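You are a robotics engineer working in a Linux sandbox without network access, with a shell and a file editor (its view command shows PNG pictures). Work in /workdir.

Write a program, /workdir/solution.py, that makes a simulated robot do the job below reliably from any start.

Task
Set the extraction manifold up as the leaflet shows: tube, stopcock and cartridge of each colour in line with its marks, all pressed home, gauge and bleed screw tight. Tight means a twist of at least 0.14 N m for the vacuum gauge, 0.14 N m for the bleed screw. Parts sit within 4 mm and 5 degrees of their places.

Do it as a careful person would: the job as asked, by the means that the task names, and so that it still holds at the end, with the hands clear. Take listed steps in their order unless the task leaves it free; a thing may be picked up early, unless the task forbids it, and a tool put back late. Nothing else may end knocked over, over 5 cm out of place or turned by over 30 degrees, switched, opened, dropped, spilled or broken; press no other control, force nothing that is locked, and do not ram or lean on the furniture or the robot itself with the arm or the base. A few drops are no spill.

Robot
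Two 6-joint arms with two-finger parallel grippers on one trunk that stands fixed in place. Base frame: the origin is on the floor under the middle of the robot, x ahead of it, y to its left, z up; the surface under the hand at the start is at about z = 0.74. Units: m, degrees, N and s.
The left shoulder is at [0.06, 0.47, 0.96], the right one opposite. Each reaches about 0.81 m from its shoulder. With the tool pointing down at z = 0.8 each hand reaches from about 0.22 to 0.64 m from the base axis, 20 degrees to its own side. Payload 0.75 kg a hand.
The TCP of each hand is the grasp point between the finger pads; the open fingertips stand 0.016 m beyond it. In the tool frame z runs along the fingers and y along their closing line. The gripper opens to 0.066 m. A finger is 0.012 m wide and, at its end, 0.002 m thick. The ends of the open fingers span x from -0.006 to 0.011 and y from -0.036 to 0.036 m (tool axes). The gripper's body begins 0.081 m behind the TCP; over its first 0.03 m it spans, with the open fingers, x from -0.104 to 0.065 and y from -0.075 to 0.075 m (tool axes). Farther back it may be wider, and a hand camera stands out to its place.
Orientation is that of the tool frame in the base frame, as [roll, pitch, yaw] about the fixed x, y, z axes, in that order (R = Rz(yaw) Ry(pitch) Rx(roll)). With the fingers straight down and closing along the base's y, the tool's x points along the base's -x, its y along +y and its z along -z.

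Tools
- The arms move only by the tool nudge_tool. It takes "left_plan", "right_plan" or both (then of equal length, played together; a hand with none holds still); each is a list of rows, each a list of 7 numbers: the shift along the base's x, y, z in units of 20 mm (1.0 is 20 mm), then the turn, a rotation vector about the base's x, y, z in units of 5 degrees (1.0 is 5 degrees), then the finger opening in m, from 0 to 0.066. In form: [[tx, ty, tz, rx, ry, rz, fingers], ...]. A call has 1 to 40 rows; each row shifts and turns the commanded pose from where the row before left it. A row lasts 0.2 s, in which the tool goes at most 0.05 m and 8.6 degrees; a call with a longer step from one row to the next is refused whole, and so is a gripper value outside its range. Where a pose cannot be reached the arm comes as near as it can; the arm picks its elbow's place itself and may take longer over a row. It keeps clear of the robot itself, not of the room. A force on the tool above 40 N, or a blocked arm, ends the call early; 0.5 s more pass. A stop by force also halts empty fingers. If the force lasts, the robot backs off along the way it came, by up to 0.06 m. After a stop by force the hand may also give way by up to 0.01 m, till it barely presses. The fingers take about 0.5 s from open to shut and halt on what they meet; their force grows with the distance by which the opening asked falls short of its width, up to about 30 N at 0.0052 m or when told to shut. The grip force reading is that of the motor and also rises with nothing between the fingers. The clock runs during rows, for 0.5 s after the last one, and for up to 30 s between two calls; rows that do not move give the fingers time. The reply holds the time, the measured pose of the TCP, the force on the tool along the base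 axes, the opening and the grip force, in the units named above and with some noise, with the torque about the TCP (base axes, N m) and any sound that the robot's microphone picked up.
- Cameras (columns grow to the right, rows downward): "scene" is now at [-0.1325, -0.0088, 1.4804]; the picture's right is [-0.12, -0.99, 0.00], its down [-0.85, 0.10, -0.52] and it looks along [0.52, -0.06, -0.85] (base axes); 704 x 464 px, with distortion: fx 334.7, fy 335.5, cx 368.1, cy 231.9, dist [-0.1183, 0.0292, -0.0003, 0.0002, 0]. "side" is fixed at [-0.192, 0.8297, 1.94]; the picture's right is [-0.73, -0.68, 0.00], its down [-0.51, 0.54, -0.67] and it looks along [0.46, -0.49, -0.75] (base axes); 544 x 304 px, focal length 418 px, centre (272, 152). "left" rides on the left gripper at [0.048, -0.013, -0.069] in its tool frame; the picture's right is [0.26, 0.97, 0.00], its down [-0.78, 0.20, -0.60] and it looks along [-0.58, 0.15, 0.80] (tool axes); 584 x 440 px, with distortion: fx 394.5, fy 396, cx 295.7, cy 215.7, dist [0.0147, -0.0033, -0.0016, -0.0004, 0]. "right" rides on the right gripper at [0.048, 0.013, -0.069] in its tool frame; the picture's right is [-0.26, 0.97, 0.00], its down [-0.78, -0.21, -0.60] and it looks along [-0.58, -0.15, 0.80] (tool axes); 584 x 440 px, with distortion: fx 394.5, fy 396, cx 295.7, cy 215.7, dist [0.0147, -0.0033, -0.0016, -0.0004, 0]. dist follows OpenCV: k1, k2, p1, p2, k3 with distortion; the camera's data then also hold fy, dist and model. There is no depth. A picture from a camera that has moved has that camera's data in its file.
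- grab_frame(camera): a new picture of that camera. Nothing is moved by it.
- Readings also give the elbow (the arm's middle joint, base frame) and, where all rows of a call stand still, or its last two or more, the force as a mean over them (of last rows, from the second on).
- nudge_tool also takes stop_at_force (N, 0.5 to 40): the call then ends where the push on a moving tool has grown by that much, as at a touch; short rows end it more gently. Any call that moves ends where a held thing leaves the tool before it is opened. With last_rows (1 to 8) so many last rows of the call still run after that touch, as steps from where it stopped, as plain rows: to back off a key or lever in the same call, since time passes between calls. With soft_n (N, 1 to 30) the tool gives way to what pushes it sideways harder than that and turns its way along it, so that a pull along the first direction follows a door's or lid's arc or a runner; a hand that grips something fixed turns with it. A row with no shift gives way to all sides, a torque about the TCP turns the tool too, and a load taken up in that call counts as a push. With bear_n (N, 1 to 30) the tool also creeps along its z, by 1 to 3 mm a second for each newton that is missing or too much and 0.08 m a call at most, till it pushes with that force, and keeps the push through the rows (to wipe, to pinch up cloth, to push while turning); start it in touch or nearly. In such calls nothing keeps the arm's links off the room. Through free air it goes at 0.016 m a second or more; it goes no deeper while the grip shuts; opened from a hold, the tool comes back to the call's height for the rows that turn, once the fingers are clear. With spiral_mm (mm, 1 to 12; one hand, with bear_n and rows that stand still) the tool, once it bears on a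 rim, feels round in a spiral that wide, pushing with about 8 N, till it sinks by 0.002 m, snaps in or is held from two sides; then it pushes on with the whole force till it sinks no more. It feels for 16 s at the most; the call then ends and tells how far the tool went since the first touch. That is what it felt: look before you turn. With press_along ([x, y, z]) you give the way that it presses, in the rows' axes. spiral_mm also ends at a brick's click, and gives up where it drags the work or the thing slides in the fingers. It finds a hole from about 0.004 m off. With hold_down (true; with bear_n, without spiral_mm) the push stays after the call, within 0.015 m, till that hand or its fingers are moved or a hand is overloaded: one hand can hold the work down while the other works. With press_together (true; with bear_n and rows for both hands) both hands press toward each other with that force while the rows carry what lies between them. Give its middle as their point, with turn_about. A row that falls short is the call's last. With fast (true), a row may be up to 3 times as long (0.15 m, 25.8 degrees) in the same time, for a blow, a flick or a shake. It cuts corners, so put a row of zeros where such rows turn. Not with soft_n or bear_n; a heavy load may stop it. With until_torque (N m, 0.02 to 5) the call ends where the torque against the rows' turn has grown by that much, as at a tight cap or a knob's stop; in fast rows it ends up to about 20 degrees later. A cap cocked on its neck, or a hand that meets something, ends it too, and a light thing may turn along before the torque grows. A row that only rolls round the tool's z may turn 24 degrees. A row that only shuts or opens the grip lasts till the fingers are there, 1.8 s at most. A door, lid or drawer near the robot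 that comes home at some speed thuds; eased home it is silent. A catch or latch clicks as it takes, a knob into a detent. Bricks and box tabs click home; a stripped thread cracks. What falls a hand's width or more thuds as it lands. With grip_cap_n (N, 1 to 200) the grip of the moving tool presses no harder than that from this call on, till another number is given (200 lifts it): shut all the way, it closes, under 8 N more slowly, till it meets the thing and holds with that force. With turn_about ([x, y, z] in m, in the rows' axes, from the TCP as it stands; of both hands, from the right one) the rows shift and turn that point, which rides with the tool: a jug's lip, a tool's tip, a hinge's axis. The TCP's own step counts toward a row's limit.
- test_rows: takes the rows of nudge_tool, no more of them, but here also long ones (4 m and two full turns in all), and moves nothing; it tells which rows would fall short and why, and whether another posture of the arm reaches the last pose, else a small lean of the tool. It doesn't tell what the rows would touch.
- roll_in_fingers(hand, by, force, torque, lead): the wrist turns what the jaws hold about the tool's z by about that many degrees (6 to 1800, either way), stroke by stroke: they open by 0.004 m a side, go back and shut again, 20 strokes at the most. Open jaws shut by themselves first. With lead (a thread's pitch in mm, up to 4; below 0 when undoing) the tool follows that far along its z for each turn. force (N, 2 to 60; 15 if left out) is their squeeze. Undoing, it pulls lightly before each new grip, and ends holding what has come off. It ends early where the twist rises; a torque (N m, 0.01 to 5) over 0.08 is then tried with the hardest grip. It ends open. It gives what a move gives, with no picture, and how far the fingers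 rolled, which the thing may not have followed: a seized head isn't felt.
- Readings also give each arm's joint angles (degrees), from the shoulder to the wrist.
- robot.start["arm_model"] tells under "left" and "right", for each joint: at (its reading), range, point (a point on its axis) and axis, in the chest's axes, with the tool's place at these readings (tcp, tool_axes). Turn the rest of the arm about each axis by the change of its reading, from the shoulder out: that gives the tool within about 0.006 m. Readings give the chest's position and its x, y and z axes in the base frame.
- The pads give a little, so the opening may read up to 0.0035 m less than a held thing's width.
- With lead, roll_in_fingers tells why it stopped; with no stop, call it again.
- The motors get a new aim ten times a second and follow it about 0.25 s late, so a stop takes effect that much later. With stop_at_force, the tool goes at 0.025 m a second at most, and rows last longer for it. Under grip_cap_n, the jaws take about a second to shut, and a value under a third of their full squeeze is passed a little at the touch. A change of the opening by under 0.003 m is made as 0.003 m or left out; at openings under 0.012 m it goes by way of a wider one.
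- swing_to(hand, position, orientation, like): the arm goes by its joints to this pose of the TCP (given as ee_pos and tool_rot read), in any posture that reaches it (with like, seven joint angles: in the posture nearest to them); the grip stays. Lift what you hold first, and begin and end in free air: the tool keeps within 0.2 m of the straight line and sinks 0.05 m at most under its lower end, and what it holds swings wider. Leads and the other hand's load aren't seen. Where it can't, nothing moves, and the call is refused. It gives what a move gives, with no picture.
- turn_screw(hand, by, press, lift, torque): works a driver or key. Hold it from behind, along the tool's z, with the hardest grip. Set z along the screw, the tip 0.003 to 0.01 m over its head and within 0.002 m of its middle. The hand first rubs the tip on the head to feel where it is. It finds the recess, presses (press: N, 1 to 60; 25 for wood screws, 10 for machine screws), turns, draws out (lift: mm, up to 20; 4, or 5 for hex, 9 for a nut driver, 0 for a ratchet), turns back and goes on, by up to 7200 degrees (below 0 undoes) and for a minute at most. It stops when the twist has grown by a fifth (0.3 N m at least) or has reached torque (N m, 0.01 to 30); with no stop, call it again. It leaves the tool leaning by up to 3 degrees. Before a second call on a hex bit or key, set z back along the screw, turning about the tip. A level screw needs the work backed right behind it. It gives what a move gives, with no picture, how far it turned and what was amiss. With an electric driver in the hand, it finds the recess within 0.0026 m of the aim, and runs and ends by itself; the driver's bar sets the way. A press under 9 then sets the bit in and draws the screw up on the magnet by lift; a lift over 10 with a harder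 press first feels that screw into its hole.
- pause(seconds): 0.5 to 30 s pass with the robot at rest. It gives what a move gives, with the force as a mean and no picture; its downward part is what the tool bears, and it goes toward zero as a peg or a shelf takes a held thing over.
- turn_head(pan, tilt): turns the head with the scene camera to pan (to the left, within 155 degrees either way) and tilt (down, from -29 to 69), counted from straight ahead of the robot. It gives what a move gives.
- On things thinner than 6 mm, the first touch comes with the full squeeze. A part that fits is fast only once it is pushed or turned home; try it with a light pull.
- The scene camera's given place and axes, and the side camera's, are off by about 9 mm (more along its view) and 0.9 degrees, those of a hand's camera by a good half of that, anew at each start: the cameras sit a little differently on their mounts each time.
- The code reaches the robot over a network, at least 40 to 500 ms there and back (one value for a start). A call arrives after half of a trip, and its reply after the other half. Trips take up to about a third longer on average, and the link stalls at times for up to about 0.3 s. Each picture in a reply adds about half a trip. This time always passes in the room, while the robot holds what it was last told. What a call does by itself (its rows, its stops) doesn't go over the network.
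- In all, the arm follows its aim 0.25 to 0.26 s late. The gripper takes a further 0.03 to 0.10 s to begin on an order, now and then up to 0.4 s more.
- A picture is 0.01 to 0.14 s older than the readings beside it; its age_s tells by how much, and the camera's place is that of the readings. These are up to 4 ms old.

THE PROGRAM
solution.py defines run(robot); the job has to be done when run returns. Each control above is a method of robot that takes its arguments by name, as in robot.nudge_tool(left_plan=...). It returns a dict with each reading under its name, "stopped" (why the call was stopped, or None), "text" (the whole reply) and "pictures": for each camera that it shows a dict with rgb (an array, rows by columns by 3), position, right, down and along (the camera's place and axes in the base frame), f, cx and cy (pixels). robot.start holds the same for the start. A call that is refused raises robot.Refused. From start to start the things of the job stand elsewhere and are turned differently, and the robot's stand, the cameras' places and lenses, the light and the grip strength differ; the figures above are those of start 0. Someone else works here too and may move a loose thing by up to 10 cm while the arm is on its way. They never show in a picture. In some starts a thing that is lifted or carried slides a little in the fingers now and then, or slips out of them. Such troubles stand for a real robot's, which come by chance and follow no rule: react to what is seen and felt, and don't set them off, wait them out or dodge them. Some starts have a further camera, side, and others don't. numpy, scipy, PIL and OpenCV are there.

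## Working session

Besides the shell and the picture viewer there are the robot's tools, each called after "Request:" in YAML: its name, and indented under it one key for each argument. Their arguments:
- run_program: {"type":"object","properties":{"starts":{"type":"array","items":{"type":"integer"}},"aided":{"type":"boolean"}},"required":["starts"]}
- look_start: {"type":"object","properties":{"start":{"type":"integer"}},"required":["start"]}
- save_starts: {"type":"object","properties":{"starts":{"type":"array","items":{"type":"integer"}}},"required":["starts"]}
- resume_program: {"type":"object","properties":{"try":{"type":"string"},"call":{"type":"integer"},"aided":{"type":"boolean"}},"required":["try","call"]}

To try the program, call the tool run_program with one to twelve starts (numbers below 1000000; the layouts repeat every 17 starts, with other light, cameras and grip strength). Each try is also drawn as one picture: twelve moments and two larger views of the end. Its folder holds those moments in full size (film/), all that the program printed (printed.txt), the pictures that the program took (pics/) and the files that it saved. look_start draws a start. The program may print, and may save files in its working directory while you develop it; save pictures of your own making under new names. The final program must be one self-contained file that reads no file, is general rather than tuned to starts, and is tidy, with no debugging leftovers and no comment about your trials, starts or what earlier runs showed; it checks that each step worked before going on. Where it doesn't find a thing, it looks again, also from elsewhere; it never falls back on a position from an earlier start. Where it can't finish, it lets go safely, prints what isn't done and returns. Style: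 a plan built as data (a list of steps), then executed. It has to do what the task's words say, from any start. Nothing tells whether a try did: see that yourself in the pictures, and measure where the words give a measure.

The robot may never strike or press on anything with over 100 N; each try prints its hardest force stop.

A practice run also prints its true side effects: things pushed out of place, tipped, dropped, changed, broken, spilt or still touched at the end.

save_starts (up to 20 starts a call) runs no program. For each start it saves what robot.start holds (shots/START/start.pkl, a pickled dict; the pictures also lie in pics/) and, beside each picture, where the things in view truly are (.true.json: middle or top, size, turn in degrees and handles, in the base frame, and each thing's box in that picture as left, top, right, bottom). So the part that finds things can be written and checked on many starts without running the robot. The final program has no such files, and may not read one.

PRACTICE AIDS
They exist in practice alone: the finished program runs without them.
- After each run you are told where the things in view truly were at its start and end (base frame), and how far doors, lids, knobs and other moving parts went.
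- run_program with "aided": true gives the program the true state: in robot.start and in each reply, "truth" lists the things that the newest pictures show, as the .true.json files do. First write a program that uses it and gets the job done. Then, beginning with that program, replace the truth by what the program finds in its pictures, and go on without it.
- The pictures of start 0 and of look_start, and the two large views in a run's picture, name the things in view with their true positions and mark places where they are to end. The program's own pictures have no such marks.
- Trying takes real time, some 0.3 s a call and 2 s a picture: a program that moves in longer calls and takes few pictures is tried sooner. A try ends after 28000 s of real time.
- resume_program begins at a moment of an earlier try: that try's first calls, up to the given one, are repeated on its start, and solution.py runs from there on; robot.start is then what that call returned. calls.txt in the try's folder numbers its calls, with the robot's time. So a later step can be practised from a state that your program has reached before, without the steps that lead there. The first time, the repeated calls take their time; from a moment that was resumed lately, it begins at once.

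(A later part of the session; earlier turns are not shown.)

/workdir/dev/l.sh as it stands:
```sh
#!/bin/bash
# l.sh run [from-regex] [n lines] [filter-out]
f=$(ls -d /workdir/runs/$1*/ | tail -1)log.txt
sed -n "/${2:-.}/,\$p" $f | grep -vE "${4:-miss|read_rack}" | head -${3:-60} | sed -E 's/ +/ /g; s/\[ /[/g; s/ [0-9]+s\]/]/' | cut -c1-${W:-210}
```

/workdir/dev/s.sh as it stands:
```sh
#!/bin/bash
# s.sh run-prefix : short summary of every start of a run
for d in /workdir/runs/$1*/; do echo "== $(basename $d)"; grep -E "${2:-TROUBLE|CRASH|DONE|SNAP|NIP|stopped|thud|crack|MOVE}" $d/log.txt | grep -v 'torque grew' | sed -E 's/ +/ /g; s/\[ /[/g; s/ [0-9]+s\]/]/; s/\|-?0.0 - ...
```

Request:
run_program:
  starts: [34,35,37,39,40,41,42,43,45,46,47,49]
  aided: true

```text
start 34: the program ran to its end; ended at 1506 s after 834 calls; force stops 0; side effects: none; picture: runs/036_start34/film.png
truly, at the start (base frame, m): manifold tank middle [0.427, -0.066, 0.787], turned -105.0 degrees; tube carrier middle [0.434, 0.249, 0.782], turned -80.0 degrees; manifold lid middle [0.406, -0.397, 0.765], turned -91.0 degrees; red collection tube middle [0.573, 0.169, 0.781], turned -76.0 degrees; yellow collection tube middle [0.547, 0.277, 0.781], turned -76.0 degrees; green collection tube middle [0.582, 0.133, 0.781], turned -76.0 degrees; blue collection tube middle [0.556, 0.241, 0.781], turned -76.0 degrees; purple collection tube middle [0.565, 0.205, 0.781], turned -76.0 degrees; red stopcock middle [0.56, -0.278, 0.766], turned -90.0 degrees; red cartridge middle [0.666, 0.257, 0.781], turned -86.0 degrees; yellow stopcock middle [0.561, -0.315, 0.766], turned -90.0 degrees; yellow cartridge middle [0.673, 0.146, 0.781], turned -86.0 degrees;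 green stopcock middle [0.56, -0.204, 0.766], turned -90.0 degrees; green cartridge middle [0.668, 0.22, 0.781], turned -86.0 degrees; blue stopcock middle [0.561, -0.352, 0.766], turned -90.0 degrees; blue cartridge middle [0.664, 0.293, 0.781], turned -86.0 degrees
truly, at the end (base frame, m): manifold tank middle [0.366, -0.033, 0.787], turned -95.0 degrees; tube carrier middle [0.366, -0.035, 0.788], turned -95.0 degrees; manifold lid middle [0.364, -0.038, 0.832], turned -95.0 degrees; red collection tube middle [0.373, 0.033, 0.787], turned -65.0 degrees; yellow collection tube middle [0.369, -0.001, 0.787], turned -158.0 degrees; green collection tube middle [0.366, -0.035, 0.787], turned -124.0 degrees; blue collection tube middle [0.364, -0.069, 0.787], turned -124.0 degrees; purple collection tube middle [0.361, -0.103, 0.787], turned -121.0 degrees; red stopcock middle [0.366, 0.036, 0.867], turned -95.0 degrees; red cartridge middle [0.371, 0.036, 0.914], turned -108.0 degrees; yellow stopcock middle [0.364, 0.002, 0.867], turned -96.0 degrees; yellow cartridge middle [0.368, 0.002, 0.914], turned -110.0 degrees; green stopcock middle [0.361, -0.032, 0.867], turned -96.0 degrees; green cartridge middle [0.365, -0.032, 0.914], turned -152.0 degrees; blue stopcock middle [0.358, -0.066, 0.867], turned -96.0 degrees; blue cartridge middle [0.362, -0.066, 0.914], turned -126.0 degrees

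start 35: the program ran to its end; ended at 1953 s after 831 calls; force stops 2, the hardest at 48 N; side effects: none; picture: runs/036_start35/film.png
truly, at the start (base frame, m): manifold tank middle [0.61, -0.09, 0.787], turned 119.0 degrees; tube carrier middle [0.443, 0.08, 0.782], turned -90.0 degrees; manifold lid middle [0.438, -0.398, 0.765], turned -84.0 degrees; red collection tube middle [0.55, 0.176, 0.781], turned -119.0 degrees; yellow collection tube middle [0.603, 0.273, 0.781], turned -119.0 degrees; green collection tube middle [0.532, 0.143, 0.781], turned -119.0 degrees; blue collection tube middle [0.585, 0.24, 0.781], turned -119.0 degrees; purple collection tube middle [0.568, 0.208, 0.781], turned -119.0 degrees; red stopcock middle [0.56, -0.404, 0.766], turned -77.0 degrees; red cartridge middle [0.68, 0.251, 0.781], turned -82.0 degrees; yellow stopcock middle [0.568, -0.44, 0.766], turned -77.0 degrees; yellow cartridge middle [0.696, 0.141, 0.781], turned -82.0 degrees; green stopcock middle [0.543, -0.332, 0.766], turned -77.0 degrees; green cartridge middle [0.685, 0.214, 0.781], turned -82.0 degrees; blue stopcock middle [0.576, -0.476, 0.766], turned -77.0 degrees; blue cartridge middle [0.675, 0.287, 0.781], turned -82.0 degrees
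truly, at the end (base frame, m): manifold tank middle [0.411, -0.031, 0.787], turned 90.0 degrees; tube carrier middle [0.412, -0.032, 0.788], turned -90.0 degrees; manifold lid middle [0.41, -0.037, 0.832], turned -90.0 degrees; green collection tube middle [0.412, -0.033, 0.787], turned 180.0 degrees; red stopcock middle [0.406, 0.037, 0.867], turned -89.0 degrees; red cartridge middle [0.411, 0.037, 0.914], turned -105.0 degrees; yellow stopcock middle [0.406, 0.003, 0.867], turned -89.0 degrees; yellow cartridge middle [0.411, 0.002, 0.914], turned -119.0 degrees; green stopcock middle [0.406, -0.031, 0.867], turned -90.0 degrees; green cartridge middle [0.411, -0.031, 0.914], turned -153.0 degrees; blue stopcock middle [0.406, -0.065, 0.867], turned -89.0 degrees; blue cartridge middle [0.41, -0.065, 0.914], turned -118.0 degrees; purple stopcock middle [0.406, -0.099, 0.867], turned -90.0 degrees; purple cartridge middle [0.41, -0.099, 0.914], turned -135.0 degrees; vacuum gauge middle [0.411, 0.085, 0.867], turned -16.0 degrees; bleed screw middle [0.41, -0.147, 0.864], turned 23.0 degrees

start 37: the program ran to its end; ended at 1164 s after 611 calls; force stops 1, the hardest at 40 N; side effects: none; picture: runs/036_start37/film.png
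truly, at the start (base frame, m): manifold tank middle [0.423, 0.066, 0.787], turned 169.0 degrees; tube carrier middle [0.314, 0.318, 0.782], turned -91.0 degrees; manifold lid middle [0.345, -0.202, 0.765], turned 80.0 degrees; red collection tube middle [0.409, 0.211, 0.781], turned -92.0 degrees; yellow collection tube middle [0.414, 0.322, 0.781], turned -92.0 degrees; green collection tube middle [0.408, 0.174, 0.781], turned -92.0 degrees; blue collection tube middle [0.412, 0.285, 0.781], turned -92.0 degrees; purple collection tube middle [0.411, 0.248, 0.781], turned -92.0 degrees; red stopcock middle [0.473, -0.22, 0.766], turned -88.0 degrees; red cartridge middle [0.547, 0.323, 0.781], turned -102.0 degrees; yellow stopcock middle [0.475, -0.257, 0.766], turned -88.0 degrees; yellow cartridge middle [0.524, 0.214, 0.781], turned -102.0 degrees; green stopcock middle [0.471, -0.146, 0.766], turned -88.0 degrees; green cartridge middle [0.539, 0.287, 0.781], turned -102.0 degrees; blue stopcock middle [0.476, -0.294, 0.766], turned -88.0 degrees; blue cartridge middle [0.555, 0.359, 0.781], turned -102.0 degrees
truly, at the end (base frame, m): manifold tank middle [0.39, 0.021, 0.789], turned 122.0 degrees; tube carrier middle [0.389, 0.02, 0.789], turned -58.0 degrees; manifold lid middle [0.394, 0.018, 0.833], turned -58.0 degrees; red collection tube middle [0.353, 0.078, 0.789], turned -120.0 degrees; yellow collection tube middle [0.371, 0.049, 0.789], turned -127.0 degrees; green collection tube middle [0.388, 0.019, 0.789], turned -101.0 degrees; blue collection tube middle [0.406, -0.01, 0.789], turned -129.0 degrees; purple collection tube middle [0.425, -0.039, 0.789], turned 143.0 degrees; red stopcock middle [0.352, 0.079, 0.868], turned -59.0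 degrees; red cartridge middle [0.547, 0.323, 0.781], turned -102.0 degrees; yellow stopcock middle [0.37, 0.05, 0.868], turned -59.0 degrees; yellow cartridge middle [0.524, 0.214, 0.781], turned -102.0 degrees; green stopcock middle [0.471, -0.146, 0.766], turned -88.0 degrees; green cartridge middle [0.539, 0.287, 0.781], turned -102.0 degrees; blue stopcock middle [0.477, -0.293, 0.766], turned -88.0 degrees; blue cartridge middle [0.555, 0.359, 0.781], turned -102.0 degrees
failed in press the stopcocks home the right arm was stopped: stopped in row 1 (right hand): the force on the tool passed its limit at 40 N (the readings are from after the stop); the commanded pose is now the measured one

start 39: the program ran to its end; ended at 1594 s after 745 calls; force stops 0; side effects: none; picture: runs/036_start39/film.png
truly, at the start (base frame, m): manifold tank middle [0.524, -0.037, 0.787], turned 7.0 degrees; tube carrier middle [0.383, 0.399, 0.782], turned 87.0 degrees; manifold lid middle [0.375, -0.279, 0.765], turned -89.0 degrees; red collection tube middle [0.485, 0.253, 0.781], turned -82.0 degrees; yellow collection tube middle [0.47, 0.363, 0.781], turned -82.0 degrees; green collection tube middle [0.49, 0.216, 0.781], turned -82.0 degrees; blue collection tube middle [0.475, 0.326, 0.781], turned -82.0 degrees; purple collection tube middle [0.48, 0.289, 0.781], turned -82.0 degrees; red stopcock middle [0.516, -0.275, 0.766], turned -96.0 degrees; red cartridge middle [0.658, 0.359, 0.781], turned -89.0 degrees; yellow stopcock middle [0.512, -0.311, 0.766], turned -96.0 degrees; yellow cartridge middle [0.66, 0.248, 0.781], turned -89.0 degrees; green stopcock middle [0.524, -0.201, 0.766], turned -96.0 degrees; green cartridge middle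 [0.659, 0.322, 0.781], turned -89.0 degrees; blue stopcock middle [0.508, -0.348, 0.766], turned -96.0 degrees; blue cartridge middle [0.658, 0.396, 0.781], turned -89.0 degrees
truly, at the end (base frame, m): manifold tank middle [0.416, 0.01, 0.787], turned 108.0 degrees; tube carrier middle [0.418, 0.009, 0.788], turned -72.0 degrees; manifold lid middle [0.419, 0.003, 0.832], turned -72.0 degrees; red collection tube middle [0.398, 0.074, 0.787], turned -134.0 degrees; yellow collection tube middle [0.408, 0.041, 0.787], turned -137.0 degrees; green collection tube middle [0.418, 0.009, 0.787], turned -118.0 degrees; blue collection tube middle [0.428, -0.024, 0.787], turned -118.0 degrees; purple collection tube middle [0.439, -0.056, 0.787], turned -24.0 degrees; red stopcock middle [0.392, 0.073, 0.867], turned -74.0 degrees; red cartridge middle [0.397, 0.073, 0.914], turned -133.0 degrees; yellow stopcock middle [0.403, 0.04, 0.867], turned -73.0 degrees; yellow cartridge middle [0.407, 0.041, 0.914], turned -132.0 degrees; green stopcock middle [0.413, 0.008, 0.867], turned -73.0 degrees; green cartridge middle [0.418, 0.009, 0.914], turned -177.0 degrees; blue stopcock middle [0.423, -0.025, 0.867], turned -73.0 degrees; blue cartridge middle [0.428, -0.023, 0.914], turned -117.0 degrees

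start 40: the program ran to its end; ended at 164 s after 66 calls; force stops 0; side effects: none; picture: runs/036_start40/film.png
truly, at the start (base frame, m): manifold tank middle [0.491, -0.054, 0.787], turned -105.0 degrees; tube carrier middle [0.298, 0.302, 0.782], turned -95.0 degrees; manifold lid middle [0.283, -0.06, 0.765], turned 95.0 degrees; red collection tube middle [0.399, 0.226, 0.781], turned -101.0 degrees; yellow collection tube middle [0.419, 0.335, 0.781], turned -101.0 degrees; green collection tube middle [0.392, 0.189, 0.781], turned -101.0 degrees; blue collection tube middle [0.412, 0.298, 0.781], turned -101.0 degrees; purple collection tube middle [0.406, 0.262, 0.781], turned -101.0 degrees; red stopcock middle [0.391, -0.343, 0.766], turned -87.0 degrees; red cartridge middle [0.521, 0.257, 0.781], turned -68.0 degrees; yellow stopcock middle [0.393, -0.38, 0.766], turned -87.0 degrees; yellow cartridge middle [0.563, 0.155, 0.781], turned -68.0 degrees; green stopcock middle [0.387, -0.269, 0.766], turned -87.0 degrees; green cartridge middle [0.535, 0.223, 0.781], turned -68.0 degrees; blue stopcock middle [0.395, -0.417, 0.766], turned -87.0 degrees; blue cartridge middle [0.507, 0.292, 0.781], turned -68.0 degrees
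truly, at the end (base frame, m): manifold tank middle [0.376, -0.025, 0.787], turned -86.0 degrees; tube carrier middle [0.317, 0.25, 0.782], turned -87.0 degrees; manifold lid middle [0.283, -0.06, 0.765], turned 95.0 degrees; red collection tube middle [0.399, 0.226, 0.781], turned -101.0 degrees; yellow collection tube middle [0.419, 0.335, 0.781], turned -101.0 degrees; green collection tube middle [0.392, 0.189, 0.781], turned -101.0 degrees; blue collection tube middle [0.412, 0.298, 0.781], turned -101.0 degrees; purple collection tube middle [0.406, 0.262, 0.781], turned -101.0 degrees; red stopcock middle [0.391, -0.343, 0.766], turned -87.0 degrees; red cartridge middle [0.521, 0.257, 0.781], turned -68.0 degrees; yellow stopcock middle [0.393, -0.38, 0.766], turned -87.0 degrees; yellow cartridge middle [0.563, 0.155, 0.781], turned -68.0 degrees; green stopcock middle [0.387, -0.269, 0.766], turned -87.0 degrees; green cartridge middle [0.535, 0.223, 0.781], turned -68.0 degrees; blue stopcock middle [0.395, -0.417, 0.766], turned -87.0 degrees; blue cartridge middle [0.507, 0.292, 0.781], turned -68.0 degrees
dropped in set the carrier into the tank

start 41: the program ran to its end; ended at 1690 s after 772 calls; force stops 4, the hardest at 52 N; side effects: none; picture: runs/036_start41/film.png
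truly, at the start (base frame, m): manifold tank middle [0.515, -0.019, 0.787], turned -50.0 degrees; tube carrier middle [0.38, 0.275, 0.782], turned 88.0 degrees; manifold lid middle [0.403, -0.314, 0.765], turned -91.0 degrees; red collection tube middle [0.505, 0.198, 0.781], turned -88.0 degrees; yellow collection tube middle [0.5, 0.309, 0.781], turned -88.0 degrees; green collection tube middle [0.506, 0.161, 0.781], turned -88.0 degrees; blue collection tube middle [0.502, 0.272, 0.781], turned -88.0 degrees; purple collection tube middle [0.503, 0.235, 0.781], turned -88.0 degrees; red stopcock middle [0.499, -0.349, 0.766], turned -103.0 degrees; red cartridge middle [0.61, 0.294, 0.781], turned -65.0 degrees; yellow stopcock middle [0.491, -0.385, 0.766], turned -103.0 degrees; yellow cartridge middle [0.656, 0.193, 0.781], turned -65.0 degrees; green stopcock middle [0.515, -0.277, 0.766], turned -103.0 degrees; green cartridge middle [0.625, 0.26, 0.781], turned -65.0 degrees; blue stopcock middle [0.483, -0.422, 0.766], turned -103.0 degrees; blue cartridge middle [0.594, 0.328, 0.781], turned -65.0 degrees
truly, at the end (base frame, m): manifold tank middle [0.374, -0.012, 0.787], turned -84.0 degrees; tube carrier middle [0.376, -0.013, 0.788], turned -84.0 degrees; manifold lid middle [0.375, -0.019, 0.832], turned -84.0 degrees; red collection tube middle [0.368, 0.055, 0.787], turned -145.0 degrees; yellow collection tube middle [0.372, 0.021, 0.787], turned -144.0 degrees; green collection tube middle [0.376, -0.013, 0.787], turned -128.0 degrees; blue collection tube middle [0.38, -0.047, 0.787], turned -172.0 degrees; purple collection tube middle [0.384, -0.08, 0.787], turned -153.0 degrees; red stopcock middle [0.362, 0.054, 0.867], turned -84.0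 degrees; red cartridge middle [0.366, 0.055, 0.914], turned -98.0 degrees; yellow stopcock middle [0.366, 0.02, 0.867], turned -84.0 degrees; yellow cartridge middle [0.37, 0.021, 0.914], turned -98.0 degrees; green stopcock middle [0.369, -0.013, 0.867], turned -83.0 degrees; green cartridge middle [0.374, -0.013, 0.914], turned -68.0 degrees; blue stopcock middle [0.373, -0.047, 0.867], turned -83.0 degrees; blue cartridge middle [0.378, -0.047, 0.914], turned -99.0 degrees

start 42: the program ran to its end; ended at 1669 s after 821 calls; force stops 0; side effects: none; picture: runs/036_start42/film.png
truly, at the start (base frame, m): manifold tank middle [0.579, -0.027, 0.787], turned -70.0 degrees; tube carrier middle [0.392, 0.092, 0.782], turned 76.0 degrees; manifold lid middle [0.398, -0.257, 0.765], turned -93.0 degrees; red collection tube middle [0.533, 0.259, 0.781], turned -79.0 degrees; yellow collection tube middle [0.512, 0.368, 0.781], turned -79.0 degrees; green collection tube middle [0.54, 0.223, 0.781], turned -79.0 degrees; blue collection tube middle [0.519, 0.332, 0.781], turned -79.0 degrees; purple collection tube middle [0.526, 0.295, 0.781], turned -79.0 degrees; red stopcock middle [0.491, -0.336, 0.766], turned -89.0 degrees; red cartridge middle [0.634, 0.292, 0.781], turned -80.0 degrees; yellow stopcock middle [0.491, -0.373, 0.766], turned -89.0 degrees; yellow cartridge middle [0.654, 0.182, 0.781], turned -80.0 degrees; green stopcock middle [0.49, -0.262, 0.766], turned -89.0 degrees; green cartridge middle [0.64, 0.255, 0.781], turned -80.0 degrees; blue stopcock middle [0.492, -0.41, 0.766], turned -89.0 degrees; blue cartridge middle [0.627, 0.328, 0.781], turned -80.0 degrees
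truly, at the end (base frame, m): manifold tank middle [0.374, -0.026, 0.787], turned -93.0 degrees; tube carrier middle [0.375, -0.025, 0.788], turned -93.0 degrees; manifold lid middle [0.373, -0.032, 0.832], turned -93.0 degrees; red collection tube middle [0.379, 0.043, 0.787], turned -154.0 degrees; yellow collection tube middle [0.377, 0.009, 0.787], turned -154.0 degrees; blue collection tube middle [0.373, -0.059, 0.787], turned -138.0 degrees; purple collection tube middle [0.371, -0.093, 0.787], turned -78.0 degrees; red stopcock middle [0.372, 0.042, 0.867], turned -93.0 degrees; red cartridge middle [0.377, 0.042, 0.914], turned -107.0 degrees; yellow stopcock middle [0.371, 0.008, 0.867], turned -93.0 degrees; yellow cartridge middle [0.375, 0.008, 0.914], turned -123.0 degrees; green stopcock middle [0.369, -0.026, 0.867], turned -93.0 degrees; green cartridge middle [0.374, -0.026, 0.914], turned -77.0 degrees; blue stopcock middle [0.368, -0.06, 0.867], turned -92.0 degrees; blue cartridge middle [0.372, -0.06, 0.914], turned -122.0 degrees; purple stopcock middle [0.366, -0.094, 0.867], turned -92.0 degrees

start 43: the program ran to its end; ended at 428 s after 232 calls; force stops 0; side effects: none; picture: runs/036_start43/film.png
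truly, at the start (base frame, m): manifold tank middle [0.428, -0.029, 0.787], turned -113.0 degrees; tube carrier middle [0.254, 0.256, 0.782], turned -90.0 degrees; manifold lid middle [0.245, -0.306, 0.765], turned -93.0 degrees; red collection tube middle [0.333, 0.25, 0.781], turned -96.0 degrees; yellow collection tube middle [0.345, 0.361, 0.781], turned -96.0 degrees; green collection tube middle [0.329, 0.214, 0.781], turned -96.0 degrees; blue collection tube middle [0.341, 0.324, 0.781], turned -96.0 degrees; purple collection tube middle [0.337, 0.287, 0.781], turned -96.0 degrees; red stopcock middle [0.353, -0.287, 0.766], turned -88.0 degrees; red cartridge middle [0.432, 0.294, 0.781], turned -100.0 degrees; yellow stopcock middle [0.354, -0.324, 0.766], turned -88.0 degrees; yellow cartridge middle [0.413, 0.185, 0.781], turned -100.0 degrees; green stopcock middle [0.35, -0.213, 0.766], turned -88.0 degrees; green cartridge middle [0.425, 0.257, 0.781], turned -100.0 degrees; blue stopcock middle [0.355, -0.361, 0.766], turned -88.0 degrees; blue cartridge middle [0.438, 0.33, 0.781], turned -100.0 degrees
truly, at the end (base frame, m): manifold tank middle [0.296, -0.006, 0.787], turned -82.0 degrees; tube carrier middle [0.296, -0.004, 0.788], turned -82.0 degrees; manifold lid middle [0.283, -0.072, 0.832], turned -84.0 degrees; red collection tube middle [0.287, 0.063, 0.788], turned -141.0 degrees; yellow collection tube middle [0.291, 0.029, 0.787], turned -154.0 degrees; green collection tube middle [0.296, -0.004, 0.787], turned -129.0 degrees; blue collection tube middle [0.3, -0.038, 0.787], turned -141.0 degrees; purple collection tube middle [0.305, -0.072, 0.787], turned -97.0 degrees; red stopcock middle [0.353, -0.287, 0.766], turned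 -88.0 degrees; red cartridge middle [0.432, 0.294, 0.781], turned -100.0 degrees; yellow stopcock middle [0.354, -0.324, 0.766], turned -88.0 degrees; yellow cartridge middle [0.413, 0.185, 0.781], turned -100.0 degrees; green stopcock middle [0.35, -0.213, 0.766], turned -88.0 degrees; green cartridge middle [0.425, 0.257, 0.781], turned -100.0 degrees; blue stopcock middle [0.355, -0.361, 0.766], turned -88.0 degrees; blue cartridge middle [0.438, 0.33, 0.781], turned -100.0 degrees
dropped in put the lid on

start 45: the program ran to its end; ended at 863 s after 369 calls; force stops 0; side effects: none; picture: runs/036_start45/film.png
truly, at the start (base frame, m): manifold tank middle [0.39, -0.026, 0.787], turned 5.0 degrees; tube carrier middle [0.44, 0.419, 0.782], turned -149.0 degrees; manifold lid middle [0.283, -0.254, 0.765], turned -95.0 degrees; red collection tube middle [0.302, 0.153, 0.781], turned -105.0 degrees; yellow collection tube middle [0.331, 0.26, 0.781], turned -105.0 degrees; green collection tube middle [0.292, 0.117, 0.781], turned -105.0 degrees; blue collection tube middle [0.321, 0.225, 0.781], turned -105.0 degrees; purple collection tube middle [0.312, 0.189, 0.781], turned -105.0 degrees; red stopcock middle [0.411, -0.302, 0.766], turned -104.0 degrees; red cartridge middle [0.557, 0.227, 0.781], turned -86.0 degrees; yellow stopcock middle [0.402, -0.337, 0.766], turned -104.0 degrees; yellow cartridge middle [0.564, 0.116, 0.781], turned -86.0 degrees; green stopcock middle [0.429, -0.23, 0.766], turned -104.0 degrees; green cartridge middle [0.56, 0.19, 0.781], turned -86.0 degrees; blue stopcock middle [0.392, -0.373, 0.766], turned -104.0 degrees; blue cartridge middle [0.555, 0.264, 0.781], turned -86.0 degrees
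truly, at the end (base frame, m): manifold tank middle [0.376, -0.01, 0.787], turned 93.0 degrees; tube carrier middle [0.377, -0.008, 0.788], turned -87.0 degrees; manifold lid middle [0.376, -0.015, 0.832], turned -87.0 degrees; red collection tube middle [0.375, 0.06, 0.787], turned -41.0 degrees; yellow collection tube middle [0.376, 0.026, 0.787], turned -106.0 degrees; green collection tube middle [0.377, -0.008, 0.787], turned -40.0 degrees; blue collection tube middle [0.379, -0.043, 0.787], turned -132.0 degrees; purple collection tube middle [0.381, -0.077, 0.787], turned -60.0 degrees; red stopcock middle [0.411, -0.302, 0.766], turned -104.0 degrees; red cartridge middle [0.557, 0.227, 0.781], turned -86.0 degrees; yellow stopcock middle [0.402, -0.337, 0.766], turned -104.0 degrees; yellow cartridge middle [0.564, 0.116, 0.781], turned -86.0 degrees; green stopcock middle [0.429, -0.23, 0.766], turned -104.0 degrees; green cartridge middle [0.56, 0.19, 0.781], turned -86.0 degrees; blue stopcock middle [0.392, -0.373, 0.766], turned -104.0 degrees; blue cartridge middle [0.555, 0.264, 0.781], turned -86.0 degrees
dropped in screw the bleed screw in

start 46: the program ran to its end; ended at 1542 s after 663 calls; force stops 3, the hardest at 45 N; side effects: wj cartridge purple is still touched; picture: runs/036_start46/film.png
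truly, at the start (base frame, m): manifold tank middle [0.507, 0.029, 0.787], turned -110.0 degrees; tube carrier middle [0.332, 0.316, 0.782], turned -90.0 degrees; manifold lid middle [0.328, -0.173, 0.765], turned -104.0 degrees; red collection tube middle [0.456, 0.272, 0.781], turned -90.0 degrees; yellow collection tube middle [0.456, 0.383, 0.781], turned -90.0 degrees; green collection tube middle [0.455, 0.235, 0.781], turned -90.0 degrees; blue collection tube middle [0.456, 0.346, 0.781], turned -90.0 degrees; purple collection tube middle [0.456, 0.309, 0.781], turned -90.0 degrees; red stopcock middle [0.456, -0.232, 0.766], turned -89.0 degrees; red cartridge middle [0.518, 0.33, 0.781], turned -90.0 degrees; yellow stopcock middle [0.457, -0.269, 0.766], turned -89.0 degrees; yellow cartridge middle [0.517, 0.219, 0.781], turned -90.0 degrees; green stopcock middle [0.455, -0.158, 0.766], turned -89.0 degrees; green cartridge middle [0.518, 0.293, 0.781], turned -90.0 degrees; blue stopcock middle [0.458, -0.306, 0.766], turned -89.0 degrees; blue cartridge middle [0.518, 0.367, 0.781], turned -90.0 degrees
truly, at the end (base frame, m): manifold tank middle [0.331, -0.019, 0.787], turned -91.0 degrees; tube carrier middle [0.332, -0.02, 0.788], turned -91.0 degrees; manifold lid middle [0.33, -0.026, 0.832], turned -91.0 degrees; red collection tube middle [0.332, -0.093, 0.922], turned -59.0 degrees; yellow collection tube middle [0.455, 0.383, 0.781], turned -91.0 degrees; green collection tube middle [0.453, 0.235, 0.781], turned -91.0 degrees; blue collection tube middle [0.455, 0.346, 0.781], turned -91.0 degrees; purple collection tube middle [0.454, 0.309, 0.781], turned -91.0 degrees; red stopcock middle [0.327, 0.048, 0.867], turned -91.0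 degrees; red cartridge middle [0.518, 0.33, 0.781], turned -90.0 degrees; yellow stopcock middle [0.326, 0.014, 0.867], turned -92.0 degrees; yellow cartridge middle [0.518, 0.219, 0.781], turned -90.0 degrees; green stopcock middle [0.326, -0.02, 0.867], turned -91.0 degrees; green cartridge middle [0.518, 0.293, 0.781], turned -90.0 degrees; blue stopcock middle [0.325, -0.054, 0.867], turned -90.0 degrees; blue cartridge middle [0.518, 0.367, 0.781], turned -90.0 degrees
failed in press the cartridges home the left hand does not get into line with the lid

start 47: the program ran to its end; ended at 402 s after 198 calls; force stops 0; side effects: none; picture: runs/036_start47/film.png
truly, at the start (base frame, m): manifold tank middle [0.481, 0.019, 0.787], turned -1.0 degrees; tube carrier middle [0.379, 0.368, 0.782], turned -100.0 degrees; manifold lid middle [0.353, -0.315, 0.765], turned -97.0 degrees; red collection tube middle [0.472, 0.263, 0.781], turned -91.0 degrees; yellow collection tube middle [0.473, 0.374, 0.781], turned -91.0 degrees; green collection tube middle [0.471, 0.226, 0.781], turned -91.0 degrees; blue collection tube middle [0.472, 0.337, 0.781], turned -91.0 degrees; purple collection tube middle [0.472, 0.3, 0.781], turned -91.0 degrees; red stopcock middle [0.445, -0.31, 0.766], turned -90.0 degrees; red cartridge middle [0.564, 0.322, 0.781], turned -89.0 degrees; yellow stopcock middle [0.445, -0.347, 0.766], turned -90.0 degrees; yellow cartridge middle [0.565, 0.211, 0.781], turned -89.0 degrees; green stopcock middle [0.445, -0.236, 0.766], turned -90.0 degrees; green cartridge middle [0.564, 0.285, 0.781], turned -89.0 degrees; blue stopcock middle [0.445, -0.384, 0.766], turned -90.0 degrees; blue cartridge middle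 [0.563, 0.359, 0.781], turned -89.0 degrees
truly, at the end (base frame, m): manifold tank middle [0.327, 0.008, 0.787], turned -91.0 degrees; tube carrier middle [0.327, 0.01, 0.788], turned -91.0 degrees; manifold lid middle [0.353, -0.315, 0.765], turned -97.0 degrees; red collection tube middle [0.472, 0.263, 0.781], turned -99.0 degrees; yellow collection tube middle [0.328, 0.043, 0.787], turned -163.0 degrees; green collection tube middle [0.327, 0.01, 0.787], turned -136.0 degrees; blue collection tube middle [0.327, -0.025, 0.788], turned 179.0 degrees; purple collection tube middle [0.326, -0.059, 0.787], turned -106.0 degrees; red stopcock middle [0.445, -0.31, 0.766], turned -90.0 degrees; red cartridge middle [0.564, 0.322, 0.781], turned -89.0 degrees; yellow stopcock middle [0.445, -0.347, 0.766], turned -90.0 degrees; yellow cartridge middle [0.565, 0.211, 0.781], turned -89.0 degrees; green stopcock middle [0.445, -0.236, 0.766], turned -90.0 degrees; green cartridge middle [0.564, 0.285, 0.781], turned -89.0 degrees; blue stopcock middle [0.445, -0.384, 0.766], turned -90.0 degrees; blue cartridge middle [0.563, 0.359, 0.781], turned -89.0 degrees
dropped in put the tubes into the carrier

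start 49: the program ran to its end; ended at 1627 s after 756 calls; force stops 0; side effects: none; picture: runs/036_start49/film.png
truly, at the start (base frame, m): manifold tank middle [0.589, -0.06, 0.787], turned 84.0 degrees; tube carrier middle [0.326, 0.31, 0.782], turned -92.0 degrees; manifold lid middle [0.354, -0.284, 0.765], turned -93.0 degrees; red collection tube middle [0.409, 0.192, 0.781], turned -95.0 degrees; yellow collection tube middle [0.42, 0.303, 0.781], turned -95.0 degrees; green collection tube middle [0.406, 0.156, 0.781], turned -95.0 degrees; blue collection tube middle [0.416, 0.266, 0.781], turned -95.0 degrees; purple collection tube middle [0.413, 0.229, 0.781], turned -95.0 degrees; red stopcock middle [0.486, -0.346, 0.766], turned -93.0 degrees; red cartridge middle [0.554, 0.249, 0.781], turned -57.0 degrees; yellow stopcock middle [0.484, -0.383, 0.766], turned -93.0 degrees; yellow cartridge middle [0.614, 0.155, 0.781], turned -57.0 degrees; green stopcock middle [0.49, -0.272, 0.766], turned -93.0 degrees; green cartridge middle [0.574, 0.218, 0.781], turned -57.0 degrees; blue stopcock middle [0.482, -0.42, 0.766], turned -93.0 degrees; blue cartridge middle [0.534, 0.28, 0.781], turned -57.0 degrees
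truly, at the end (base frame, m): manifold tank middle [0.381, -0.005, 0.787], turned 128.0 degrees; tube carrier middle [0.381, -0.005, 0.788], turned -52.0 degrees; manifold lid middle [0.385, -0.011, 0.832], turned -52.0 degrees; red collection tube middle [0.339, 0.048, 0.787], turned -114.0 degrees; yellow collection tube middle [0.36, 0.021, 0.787], turned -122.0 degrees; green collection tube middle [0.381, -0.006, 0.787], turned -97.0 degrees; blue collection tube middle [0.403, -0.032, 0.787], turned -142.0 degrees; purple collection tube middle [0.423, -0.058, 0.787], turned -141.0 degrees; red stopcock middle [0.336, 0.045, 0.867], turned -52.0 degrees; red cartridge middle [0.34, 0.047, 0.914], turned -82.0 degrees; yellow stopcock middle [0.357, 0.018, 0.867], turned -53.0 degrees; yellow cartridge middle [0.361, 0.02, 0.914], turned -83.0 degrees; green stopcock middle [0.378, -0.009, 0.867], turned -52.0 degrees; green cartridge middle [0.381, -0.007, 0.914], turned -67.0 degrees; blue stopcock middle [0.398, -0.036, 0.867], turned -52.0 degrees; blue cartridge middle [0.402, -0.034, 0.914], turned -82.0 degrees
```

```bash
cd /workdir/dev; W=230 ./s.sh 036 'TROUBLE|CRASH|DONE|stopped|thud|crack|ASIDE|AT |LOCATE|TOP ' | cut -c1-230
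```

```text
== 036_start34
[834] DONE
== 036_start35
[37] ASIDE carrier
[57] TROUBLE Lost the tank was not found @ shift_tank:1963<bring_tank:2055
[60] LOCATE tank 0.9944479 (647.1 -123.1 -60.2)
[81] nudge r 39 shift_tank<bring_tank F [-7. -6.5 -1. ] w0.0 z850.8 stopped in row 37 (right hand): the held thing left the tool; the commanded pose is now the measured one
[126] TROUBLE Trouble the carrier does not go into the tank @ put_in_tank:2136<deliver:2104<fit:2094
[669] TOP 22 False [0.2 -0.5 1.5]
[672] nudge r 6 push<press_top<insert<deliver F [-0.8 -0.3 0.2] w0.0 z899.7 stopped in row 6 (right hand): the force on the tool passed its limit at 40 N (the readings are from after the stop); the commanded pose is now the me
[672] TOP 27 False [0. 0.3 1.1]
[677] nudge r 6 push<press_top<insert<deliver F [-2.1 -2.6 0.2] w0.0 z899.6 stopped in row 6 (right hand): the force on the tool passed its limit at 48 N (the readings are from after the stop); the commanded pose is now the me
[677] TOP 32 False [-0.9 1.1 1.1]
[679] TROUBLE Trouble the purple stopcock does not snap home @ press_top:1847<insert:1765<deliver:2102<fit:2094
[831] DONE
== 036_start37
[507] TROUBLE Trouble the right hand does not get into line with the stopcock rack @ line_up:1666<approach:1657<fetch:1694<fit:2093
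[522] TROUBLE Trouble the right hand does not get into line with the stopcock rack @ line_up:1666<approach:1657<fetch:1694<fit:2093
[537] TROUBLE Trouble the right hand does not get into line with the stopcock rack @ line_up:1666<approach:1657<fetch:1694<fit:2093
[552] TROUBLE Trouble the right hand does not get into line with the stopcock rack @ line_up:1666<approach:1657<fetch:1694<fit:2093
[567] TROUBLE Trouble the right hand does not get into line with the stopcock rack @ line_up:1666<approach:1657<fetch:1694<fit:2093
[584] TROUBLE Trouble the right hand does not get into line with the stopcock rack @ line_up:1666<approach:1657<fetch:1694<fit:2093
[602] TROUBLE Trouble the right hand does not get into line with the stopcock rack @ line_up:1666<approach:1657<fetch:1694<fit:2093
[611] nudge r 6 go<line_up<approach<fetch F [-3.2 -3.5 3.3] w22.2 z814.6 stopped in row 1 (right hand): the force on the tool passed its limit at 40 N (the readings are from after the stop); the commanded pose is now the me
[611] TROUBLE Trouble the right arm was stopped: stopped in row 1 (right hand): the force on the tool passed its limit at 40 N (the readings are from after the stop); the commanded pose is now the measured one @ go:921<line_up:166
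== 036_start39
[48] TROUBLE Trouble the tank's wall is not between the fingers @ close_on:1676<shift_tank:1966<bring_tank:2055
[51] TROUBLE Lost the tank was not found @ shift_tank:1963<bring_tank:2055
[54] LOCATE tank 0.8874654 (482.8 -77.2 -173.9)
[745] DONE
== 036_start40
[52] TROUBLE Moved the carrier has moved @ look:1158<approach:1655<fetch:1694<fit:2093
[63] nudge l 27 go<travel<put_in_tank<deliver F [-1.3 0.7 -0.3] w0.0 z927.3 heard: thud stopped in row 13 (left hand): the held thing left the tool; the commanded pose is now the measured one
[63] TROUBLE Dropped the carrier has slipped out of the fingers @ send:1619<glide:878<_glide:2228<go:919<travel:1240<put_in_tank:2126<deliver:2104<fit:2094
[63] AT (329.4 212.3 932.3|115.7 113.6 -24.7) 'clock: 160.9\nleft_ee_pos: [0.3258, 0.2186, 0.9273]\nleft_tool_rot: [-179.0, 20.8, 86.5]\nleft_contact_force: [-1.3, 0.7, -0.3]\nleft_torque: [-0.11, -0.07, 0.01]\nleft_grip_width: 0.
== 036_start41
[691] nudge l 6 push<snap_in<insert<deliver F [4.8 -6.5 2.3] w13.9 z942.7 stopped in row 6 (left hand): the force on the tool passed its limit at 40 N (the readings are from after the stop); the commanded pose is now the mea
[703] nudge l 6 push<press_top<insert<deliver F [2.8 -6.4 5.9] w0.0 z972.0 stopped in row 6 (left hand): the force on the tool passed its limit at 40 N (the readings are from after the stop); the commanded pose is now the mea
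[703] TOP 22 False [1.6 -1. 1.9]
[708] nudge l 6 push<press_top<insert<deliver F [3.2 -5.4 5.5] w0.0 z972.2 stopped in row 6 (left hand): the force on the tool passed its limit at 43 N (the readings are from after the stop); the commanded pose is now the mea
[708] TOP 27 False [2.2 -1.5 2.3]
[711] nudge l 6 push<press_top<insert<deliver F [1.3 -0.1 3.9] w0.0 z971.6 stopped in row 6 (left hand): the force on the tool passed its limit at 52 N (the readings are from after the stop); the commanded pose is now the mea
[711] TOP 32 False [0.8 -1.9 1.7]
[713] TROUBLE Trouble the green cartridge does not snap home @ press_top:1847<insert:1765<deliver:2102<fit:2094
[772] DONE
== 036_start42
[50] ASIDE carrier
[67] ASIDE lid
[302] TROUBLE Lost the tank was not found @ watch:2120<put_in_tank:2132<deliver:2104<fit:2094
[306] LOCATE carrier 0.86135465 (389.9 -24.6 746.0 -91.2)
[333] TROUBLE Lost the tank was not found @ watch:2120<put_in_tank:2132<deliver:2104<fit:2094
[337] LOCATE carrier 0.86378026 (389.8 -25.2 746.0 -91.0)
[821] DONE
== 036_start43
[229] nudge r 21 go<travel<put_in_tank<deliver F [3.4 6.6 1.9] w0.0 z926.0 stopped in row 18 (right hand): the held thing left the tool; the commanded pose is now the measured one
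[229] TROUBLE Dropped the lid has slipped out of the fingers @ send:1619<glide:878<_glide:2228<go:919<travel:1240<put_in_tank:2126<deliver:2104<fit:2094
[229] AT (293.5 -22.5 927.2|133.8 -119.6 -0.0) 'clock: 424.8\nleft_ee_pos: [0.2973, 0.4736, 1.0341]\nleft_tool_rot: [177.7, 1.9, 177.9]\nleft_contact_force: [2.2, -0.3, 2.7]\nleft_torque: [-0.03, 0.27, -0.02]\nleft_grip_width: 0.0
== 036_start45
[366] nudge r 8 go<rise<fetch<fit F [4.8 3. 1.2] w0.0 z832.4 stopped in row 8 (right hand): the held thing left the tool; the commanded pose is now the measured one
[366] TROUBLE Dropped the bleed screw has slipped out of the fingers @ send:1619<glide:878<_glide:2228<go:919<rise:1679<fetch:1703<fit:2093<screw_in:2148
[366] AT (560.2 -143.5 831.6|-48.8 152.6 8.3) 'clock: 858.7\nleft_ee_pos: [0.2964, 0.468, 1.0345]\nleft_tool_rot: [-178.7, 1.1, 178.7]\nleft_contact_force: [-1.1, -0.4, -0.4]\nleft_torque: [-0.02, -0.1, -0.03]\nleft_grip_width: 0.
== 036_start46
[43] ASIDE lid
[129] TROUBLE Lost the tank was not found @ watch:2120<put_in_tank:2132<deliver:2104<fit:2094
[133] LOCATE carrier 0.7353396 (353.4 -15.3 746.0 -89.5)
[527] TROUBLE Lost the cartridge rack was not found @ look:1156<approach:1655<fetch:1694<fit:2093
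[530] LOCATE cartridge rack 0.5009541 (477.5 309.7 -89.8)
[538] TROUBLE Lost the cartridge rack was not found @ look:1156<line_up:1663<approach:1657<fetch:1694<fit:2093
[541] LOCATE cartridge rack 0.50613683 (477.9 309.2 -89.8)
[549] TROUBLE Lost the cartridge rack was not found @ look:1156<line_up:1663<approach:1657<fetch:1694<fit:2093
[552] LOCATE cartridge rack 0.50671405 (478.0 309.7 -89.7)
[560] TROUBLE Lost the cartridge rack was not found @ look:1156<line_up:1663<approach:1657<fetch:1694<fit:2093
[563] LOCATE cartridge rack 0.50534004 (478.0 309.5 -89.8)
[571] TROUBLE Lost the cartridge rack was not found @ look:1156<line_up:1663<approach:1657<fetch:1694<fit:2093
[574] LOCATE cartridge rack 0.506991 (478.4 309.1 -89.8)
[612] nudge l 6 push<press_top<insert<deliver F [-1.9 3.7 -1.9] w0.0 z975.3 stopped in row 6 (left hand): the force on the tool passed its limit at 40 N (the readings are from after the stop); the commanded pose is now the mea
[612] TOP 22 False [0.4 -1.5 7.3]
[617] nudge l 6 push<press_top<insert<deliver F [-1.6 3.2 1. ] w0.0 z974.5 stopped in row 6 (left hand): the force on the tool passed its limit at 41 N (the readings are from after the stop); the commanded pose is now the mea
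[617] TOP 27 False [0.9 -1.6 6.5]
[622] nudge l 6 push<press_top<insert<deliver F [-1.6 1.7 0. ] w0.0 z974.2 stopped in row 6 (left hand): the force on the tool passed its limit at 45 N (the readings are from after the stop); the commanded pose is now the mea
[622] TOP 32 False [0.8 -1.1 6.2]
[624] TROUBLE Trouble the purple cartridge does not snap home @ press_top:1847<insert:1765<deliver:2102<fit:2094
[651] TROUBLE Trouble the left hand does not get into line with the lid @ line_up:1666<approach:1656<insert:1745<deliver:2102<fit:2094
[663] TROUBLE Trouble the left hand does not get into line with the lid @ line_up:1666<approach:1656<insert:1745<deliver:2102<fit:2094
== 036_start47
[195] nudge l 8 go<rise<fetch<fit F [-2.8 1.5 -1.1] w0.0 z854.5 stopped in row 6 (left hand): the held thing left the tool; the commanded pose is now the measured one
[195] TROUBLE Dropped the red tube has slipped out of the fingers @ send:1619<glide:878<_glide:2228<go:919<rise:1679<fetch:1703<fit:2093
[195] AT (476.6 255.0 854.4|48.0 173.3 -0.0) 'clock: 398.2\nleft_ee_pos: [0.4766, 0.2637, 0.8545]\nleft_tool_rot: [179.2, -0.9, 149.5]\nleft_contact_force: [-2.8, 1.5, -1.1]\nleft_torque: [-0.15, -0.22, -0.02]\nleft_grip_width: 0.
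== 036_start49
[756] DONE
```

```bash
cd /workdir/dev && W=150 ./s.sh 036 'SLIDE' | awk '/==/{print;next}{n++; if(n<400)print}' | grep -v 'snap_in\|tug' | head -120
```

```text
== 036_start34
== 036_start35
[214] SLIDE fetch<fit (1.9 -0.0 2.0|-0.5 1.2 -0.0) s0.79
== 036_start37
== 036_start39
[83] SLIDE watch<put_in_tank<deliver<fit (-0.1 -0.0 -5.1|0.2 0.2 0.1) s0.89
== 036_start40
== 036_start41
[362] SLIDE load_over<thread_in<insert<deliver (-0.6 0.4 1.0|0.2 3.8 0.2) s0.55
== 036_start42
[118] SLIDE watch<put_in_tank<deliver<fit (-0.2 0.1 -3.6|-0.3 -0.3 0.2) s0.90
[343] SLIDE watch<put_in_tank<deliver<fit (0.3 0.0 -6.6|-0.4 0.5 -0.1) s0.79
== 036_start43
== 036_start45
== 036_start46
[657] SLIDE glance<look<line_up<approach (-0.1 0.1 -0.1|-0.0 -4.4 -0.3) s0.65
== 036_start47
== 036_start49
[356] SLIDE look<approach<insert<deliver (0.1 0.1 0.6|-0.0 4.9 0.3) s0.56
```

```bash
cd /workdir/dev && W=190 ./l.sh 036_start37 '===== green stopcock' 45 'read_rack'; grep -E 'MOVE|goal|ASIDE|SPOT' /workdir/runs/036_start37/log.txt | cut -c1-200
```

```text
[493] ===== green stopcock right cost 0.44 tilt 20 head 115 turns 0 0
[494] nudge r 18 go<travel<approach<fetch F [1.3 1.3 3.8] w22.6 z847.0
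[494] miss [1.1 1.1 1.9] [0.1 -0. 0.1]
[495] fit p169 find<look<approach<fetch s0.98 w0.98 d0.56 n203 ch [-0.1 0.2 1.6] [0. -0.1 0.1]
[496] nudge r 9 go<line_up<approach<fetch F [1.7 -0.1 4.3] w22.6 z815.2
[496] miss [-0.4 -1.5 -1.5] [-0.1 0. 0.2]
[497] fit p170 glance<look<line_up<approach s0.94 w0.91 d0.37 n190 ch [0.2 -0.3 0.4] [-0. -0.1 0.1]
[498] nudge r 6 go<line_up<approach<fetch F [-8.2 -11.5 22.7] w21.8 z804.4
[498] miss [6.5 3.2 22.3] [1.6 -1.9 0.2]
[499] fit p171 glance<look<line_up<approach s0.93 w0.89 d0.31 n197 ch [-0.1 0.2 -0.2] [-0. -0.1 0. ]
[500] nudge r 5 go<line_up<approach<fetch F [-12.5 -14. 20.3] w21.8 z804.6
[500] miss [7.3 3.8 22.7] [1.7 -2. 0.2]
[501] fit p172 glance<look<line_up<approach s0.94 w0.93 d0.30 n194 ch [-0.3 0.1 -0.1] [-0.1 -0.1 -0. ]
[502] nudge r 5 go<line_up<approach<fetch F [-11.4 -13.7 20.5] w21.8 z804.6
[502] miss [7.2 3.5 22.8] [1.6 -1.9 0.2]
[503] fit p173 glance<look<line_up<approach s0.94 w0.91 d0.29 n196 ch [0. 0.1 0. ] [-0.1 -0.1 0. ]
[504] nudge r 5 go<line_up<approach<fetch F [-9.5 -12.7 21.7] w21.8 z804.5
[504] miss [7.3 3.7 22.6] [1.6 -1.9 0.1]
[505] fit p174 glance<look<line_up<approach s0.95 w0.92 d0.30 n194 ch [-0.1 0. -0.1] [-0.1 -0.1 -0. ]
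[506] nudge r 5 go<line_up<approach<fetch F [-9.7 -13. 21.8] w21.8 z804.6
[506] miss [7.1 3.6 22.8] [1.5 -2. -0. ]
[507] fit p175 glance<look<line_up<approach s0.94 w0.90 d0.30 n195 ch [0. -0. 0.1] [-0.1 -0.1 -0.1]
[507] TROUBLE Trouble the right hand does not get into line with the stopcock rack @ line_up:1666<approach:1657<fetch:1694<fit:2093
[507] TRUE manifold tank [0.387, 0.019, 0.789] 121.0 2 [0.74, 0.837]
[508] nudge r 9 go<rise<recover F [-0.2 -0.1 -6. ] w22.6 z857.1
[508] miss [0.7 1.2 2.5] [0.2 -0.5 0.1]
[508] CK 508 step 9
[508] ===== green stopcock right cost 0.47 tilt 10 head 115 turns 0 0
[509] nudge r 9 go<travel<approach<fetch F [2.1 0.9 3.2] w22.6 z848.7
[509] miss [-1.8 1. 1.6] [-0.1 0.1 -0. ]
[510] fit p176 find<look<approach<fetch s0.97 w0.97 d0.54 n231 ch [0.3 -0.1 -0.4] [0.2 0. 0.1]
[511] nudge r 9 go<line_up<approach<fetch F [2.2 2.5 4.1] w22.6 z816.0
[511] miss [0.3 0.6 -0.7] [0. -0. -0.1]
[512] fit p177 glance<look<line_up<approach s0.97 w0.97 d0.39 n207 ch [-0.1 -0.4 0.6] [0. -0.1 0. ]
[513] nudge r 6 go<line_up<approach<fetch F [-1.8 -2.9 23.1] w22.6 z803.2
[513] miss [6.9 5.2 20.9] [1.7 -1.8 0.6]
[514] fit p178 glance<look<line_up<approach s0.95 w0.95 d0.31 n212 ch [-0. 0.4 -0.2] [-0. -0.1 -0. ]
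[515] nudge r 5 go<line_up<approach<fetch F [0.2 -3.2 23.1] w22.6 z802.6
[515] miss [6.1 5.1 20.5] [1.8 -1.7 0.5]
[516] fit p179 glance<look<line_up<approach s0.95 w0.93 d0.30 n216 ch [0.1 -0.4 0.1] [-0.1 -0.1 0. ]
[517] nudge r 5 go<line_up<approach<fetch F [-7.5 -7. 20.2] w22.6 z802.4
[517] miss [5.6 4.9 20.2] [1.8 -1.4 -0.4]
[518] fit p180 glance<look<line_up<approach s0.94 w0.93 d0.30 n218 ch [-0. 0.1 0. ] [-0.1 -0.1 -0.1]
[519] nudge r 5 go<line_up<approach<fetch F [-1.9 -3.7 20.7] w22.6 z802.4
[519] miss [5.5 5. 20.3] [1.9 -1.5 -0.3]
[193 322s] MOVE left (0, 36, 0, 28, 1.0) (422.9 76.9 740.0|0.0 0.0 -10.6) (382.9 16.9 740.0|0.0 0.0 -50.6)
[206 349s] goal (382.9 16.9 740.0|0.0 0.0 -50.6) tank (388.9 27.8 740.0|0.0 0.0 -48.8)
[206 349s] MOVE right (0, -36, 180, 28, 1.0) (388.9 27.8 740.0|0.0 0.0 -48.8) (388.9 27.8 740.0|0.0 0.0 -58.8)
[219 380s] goal (388.9 27.8 740.0|0.0 0.0 -58.8) tank (383.4 24.4 740.0|0.0 0.0 -58.9)
```

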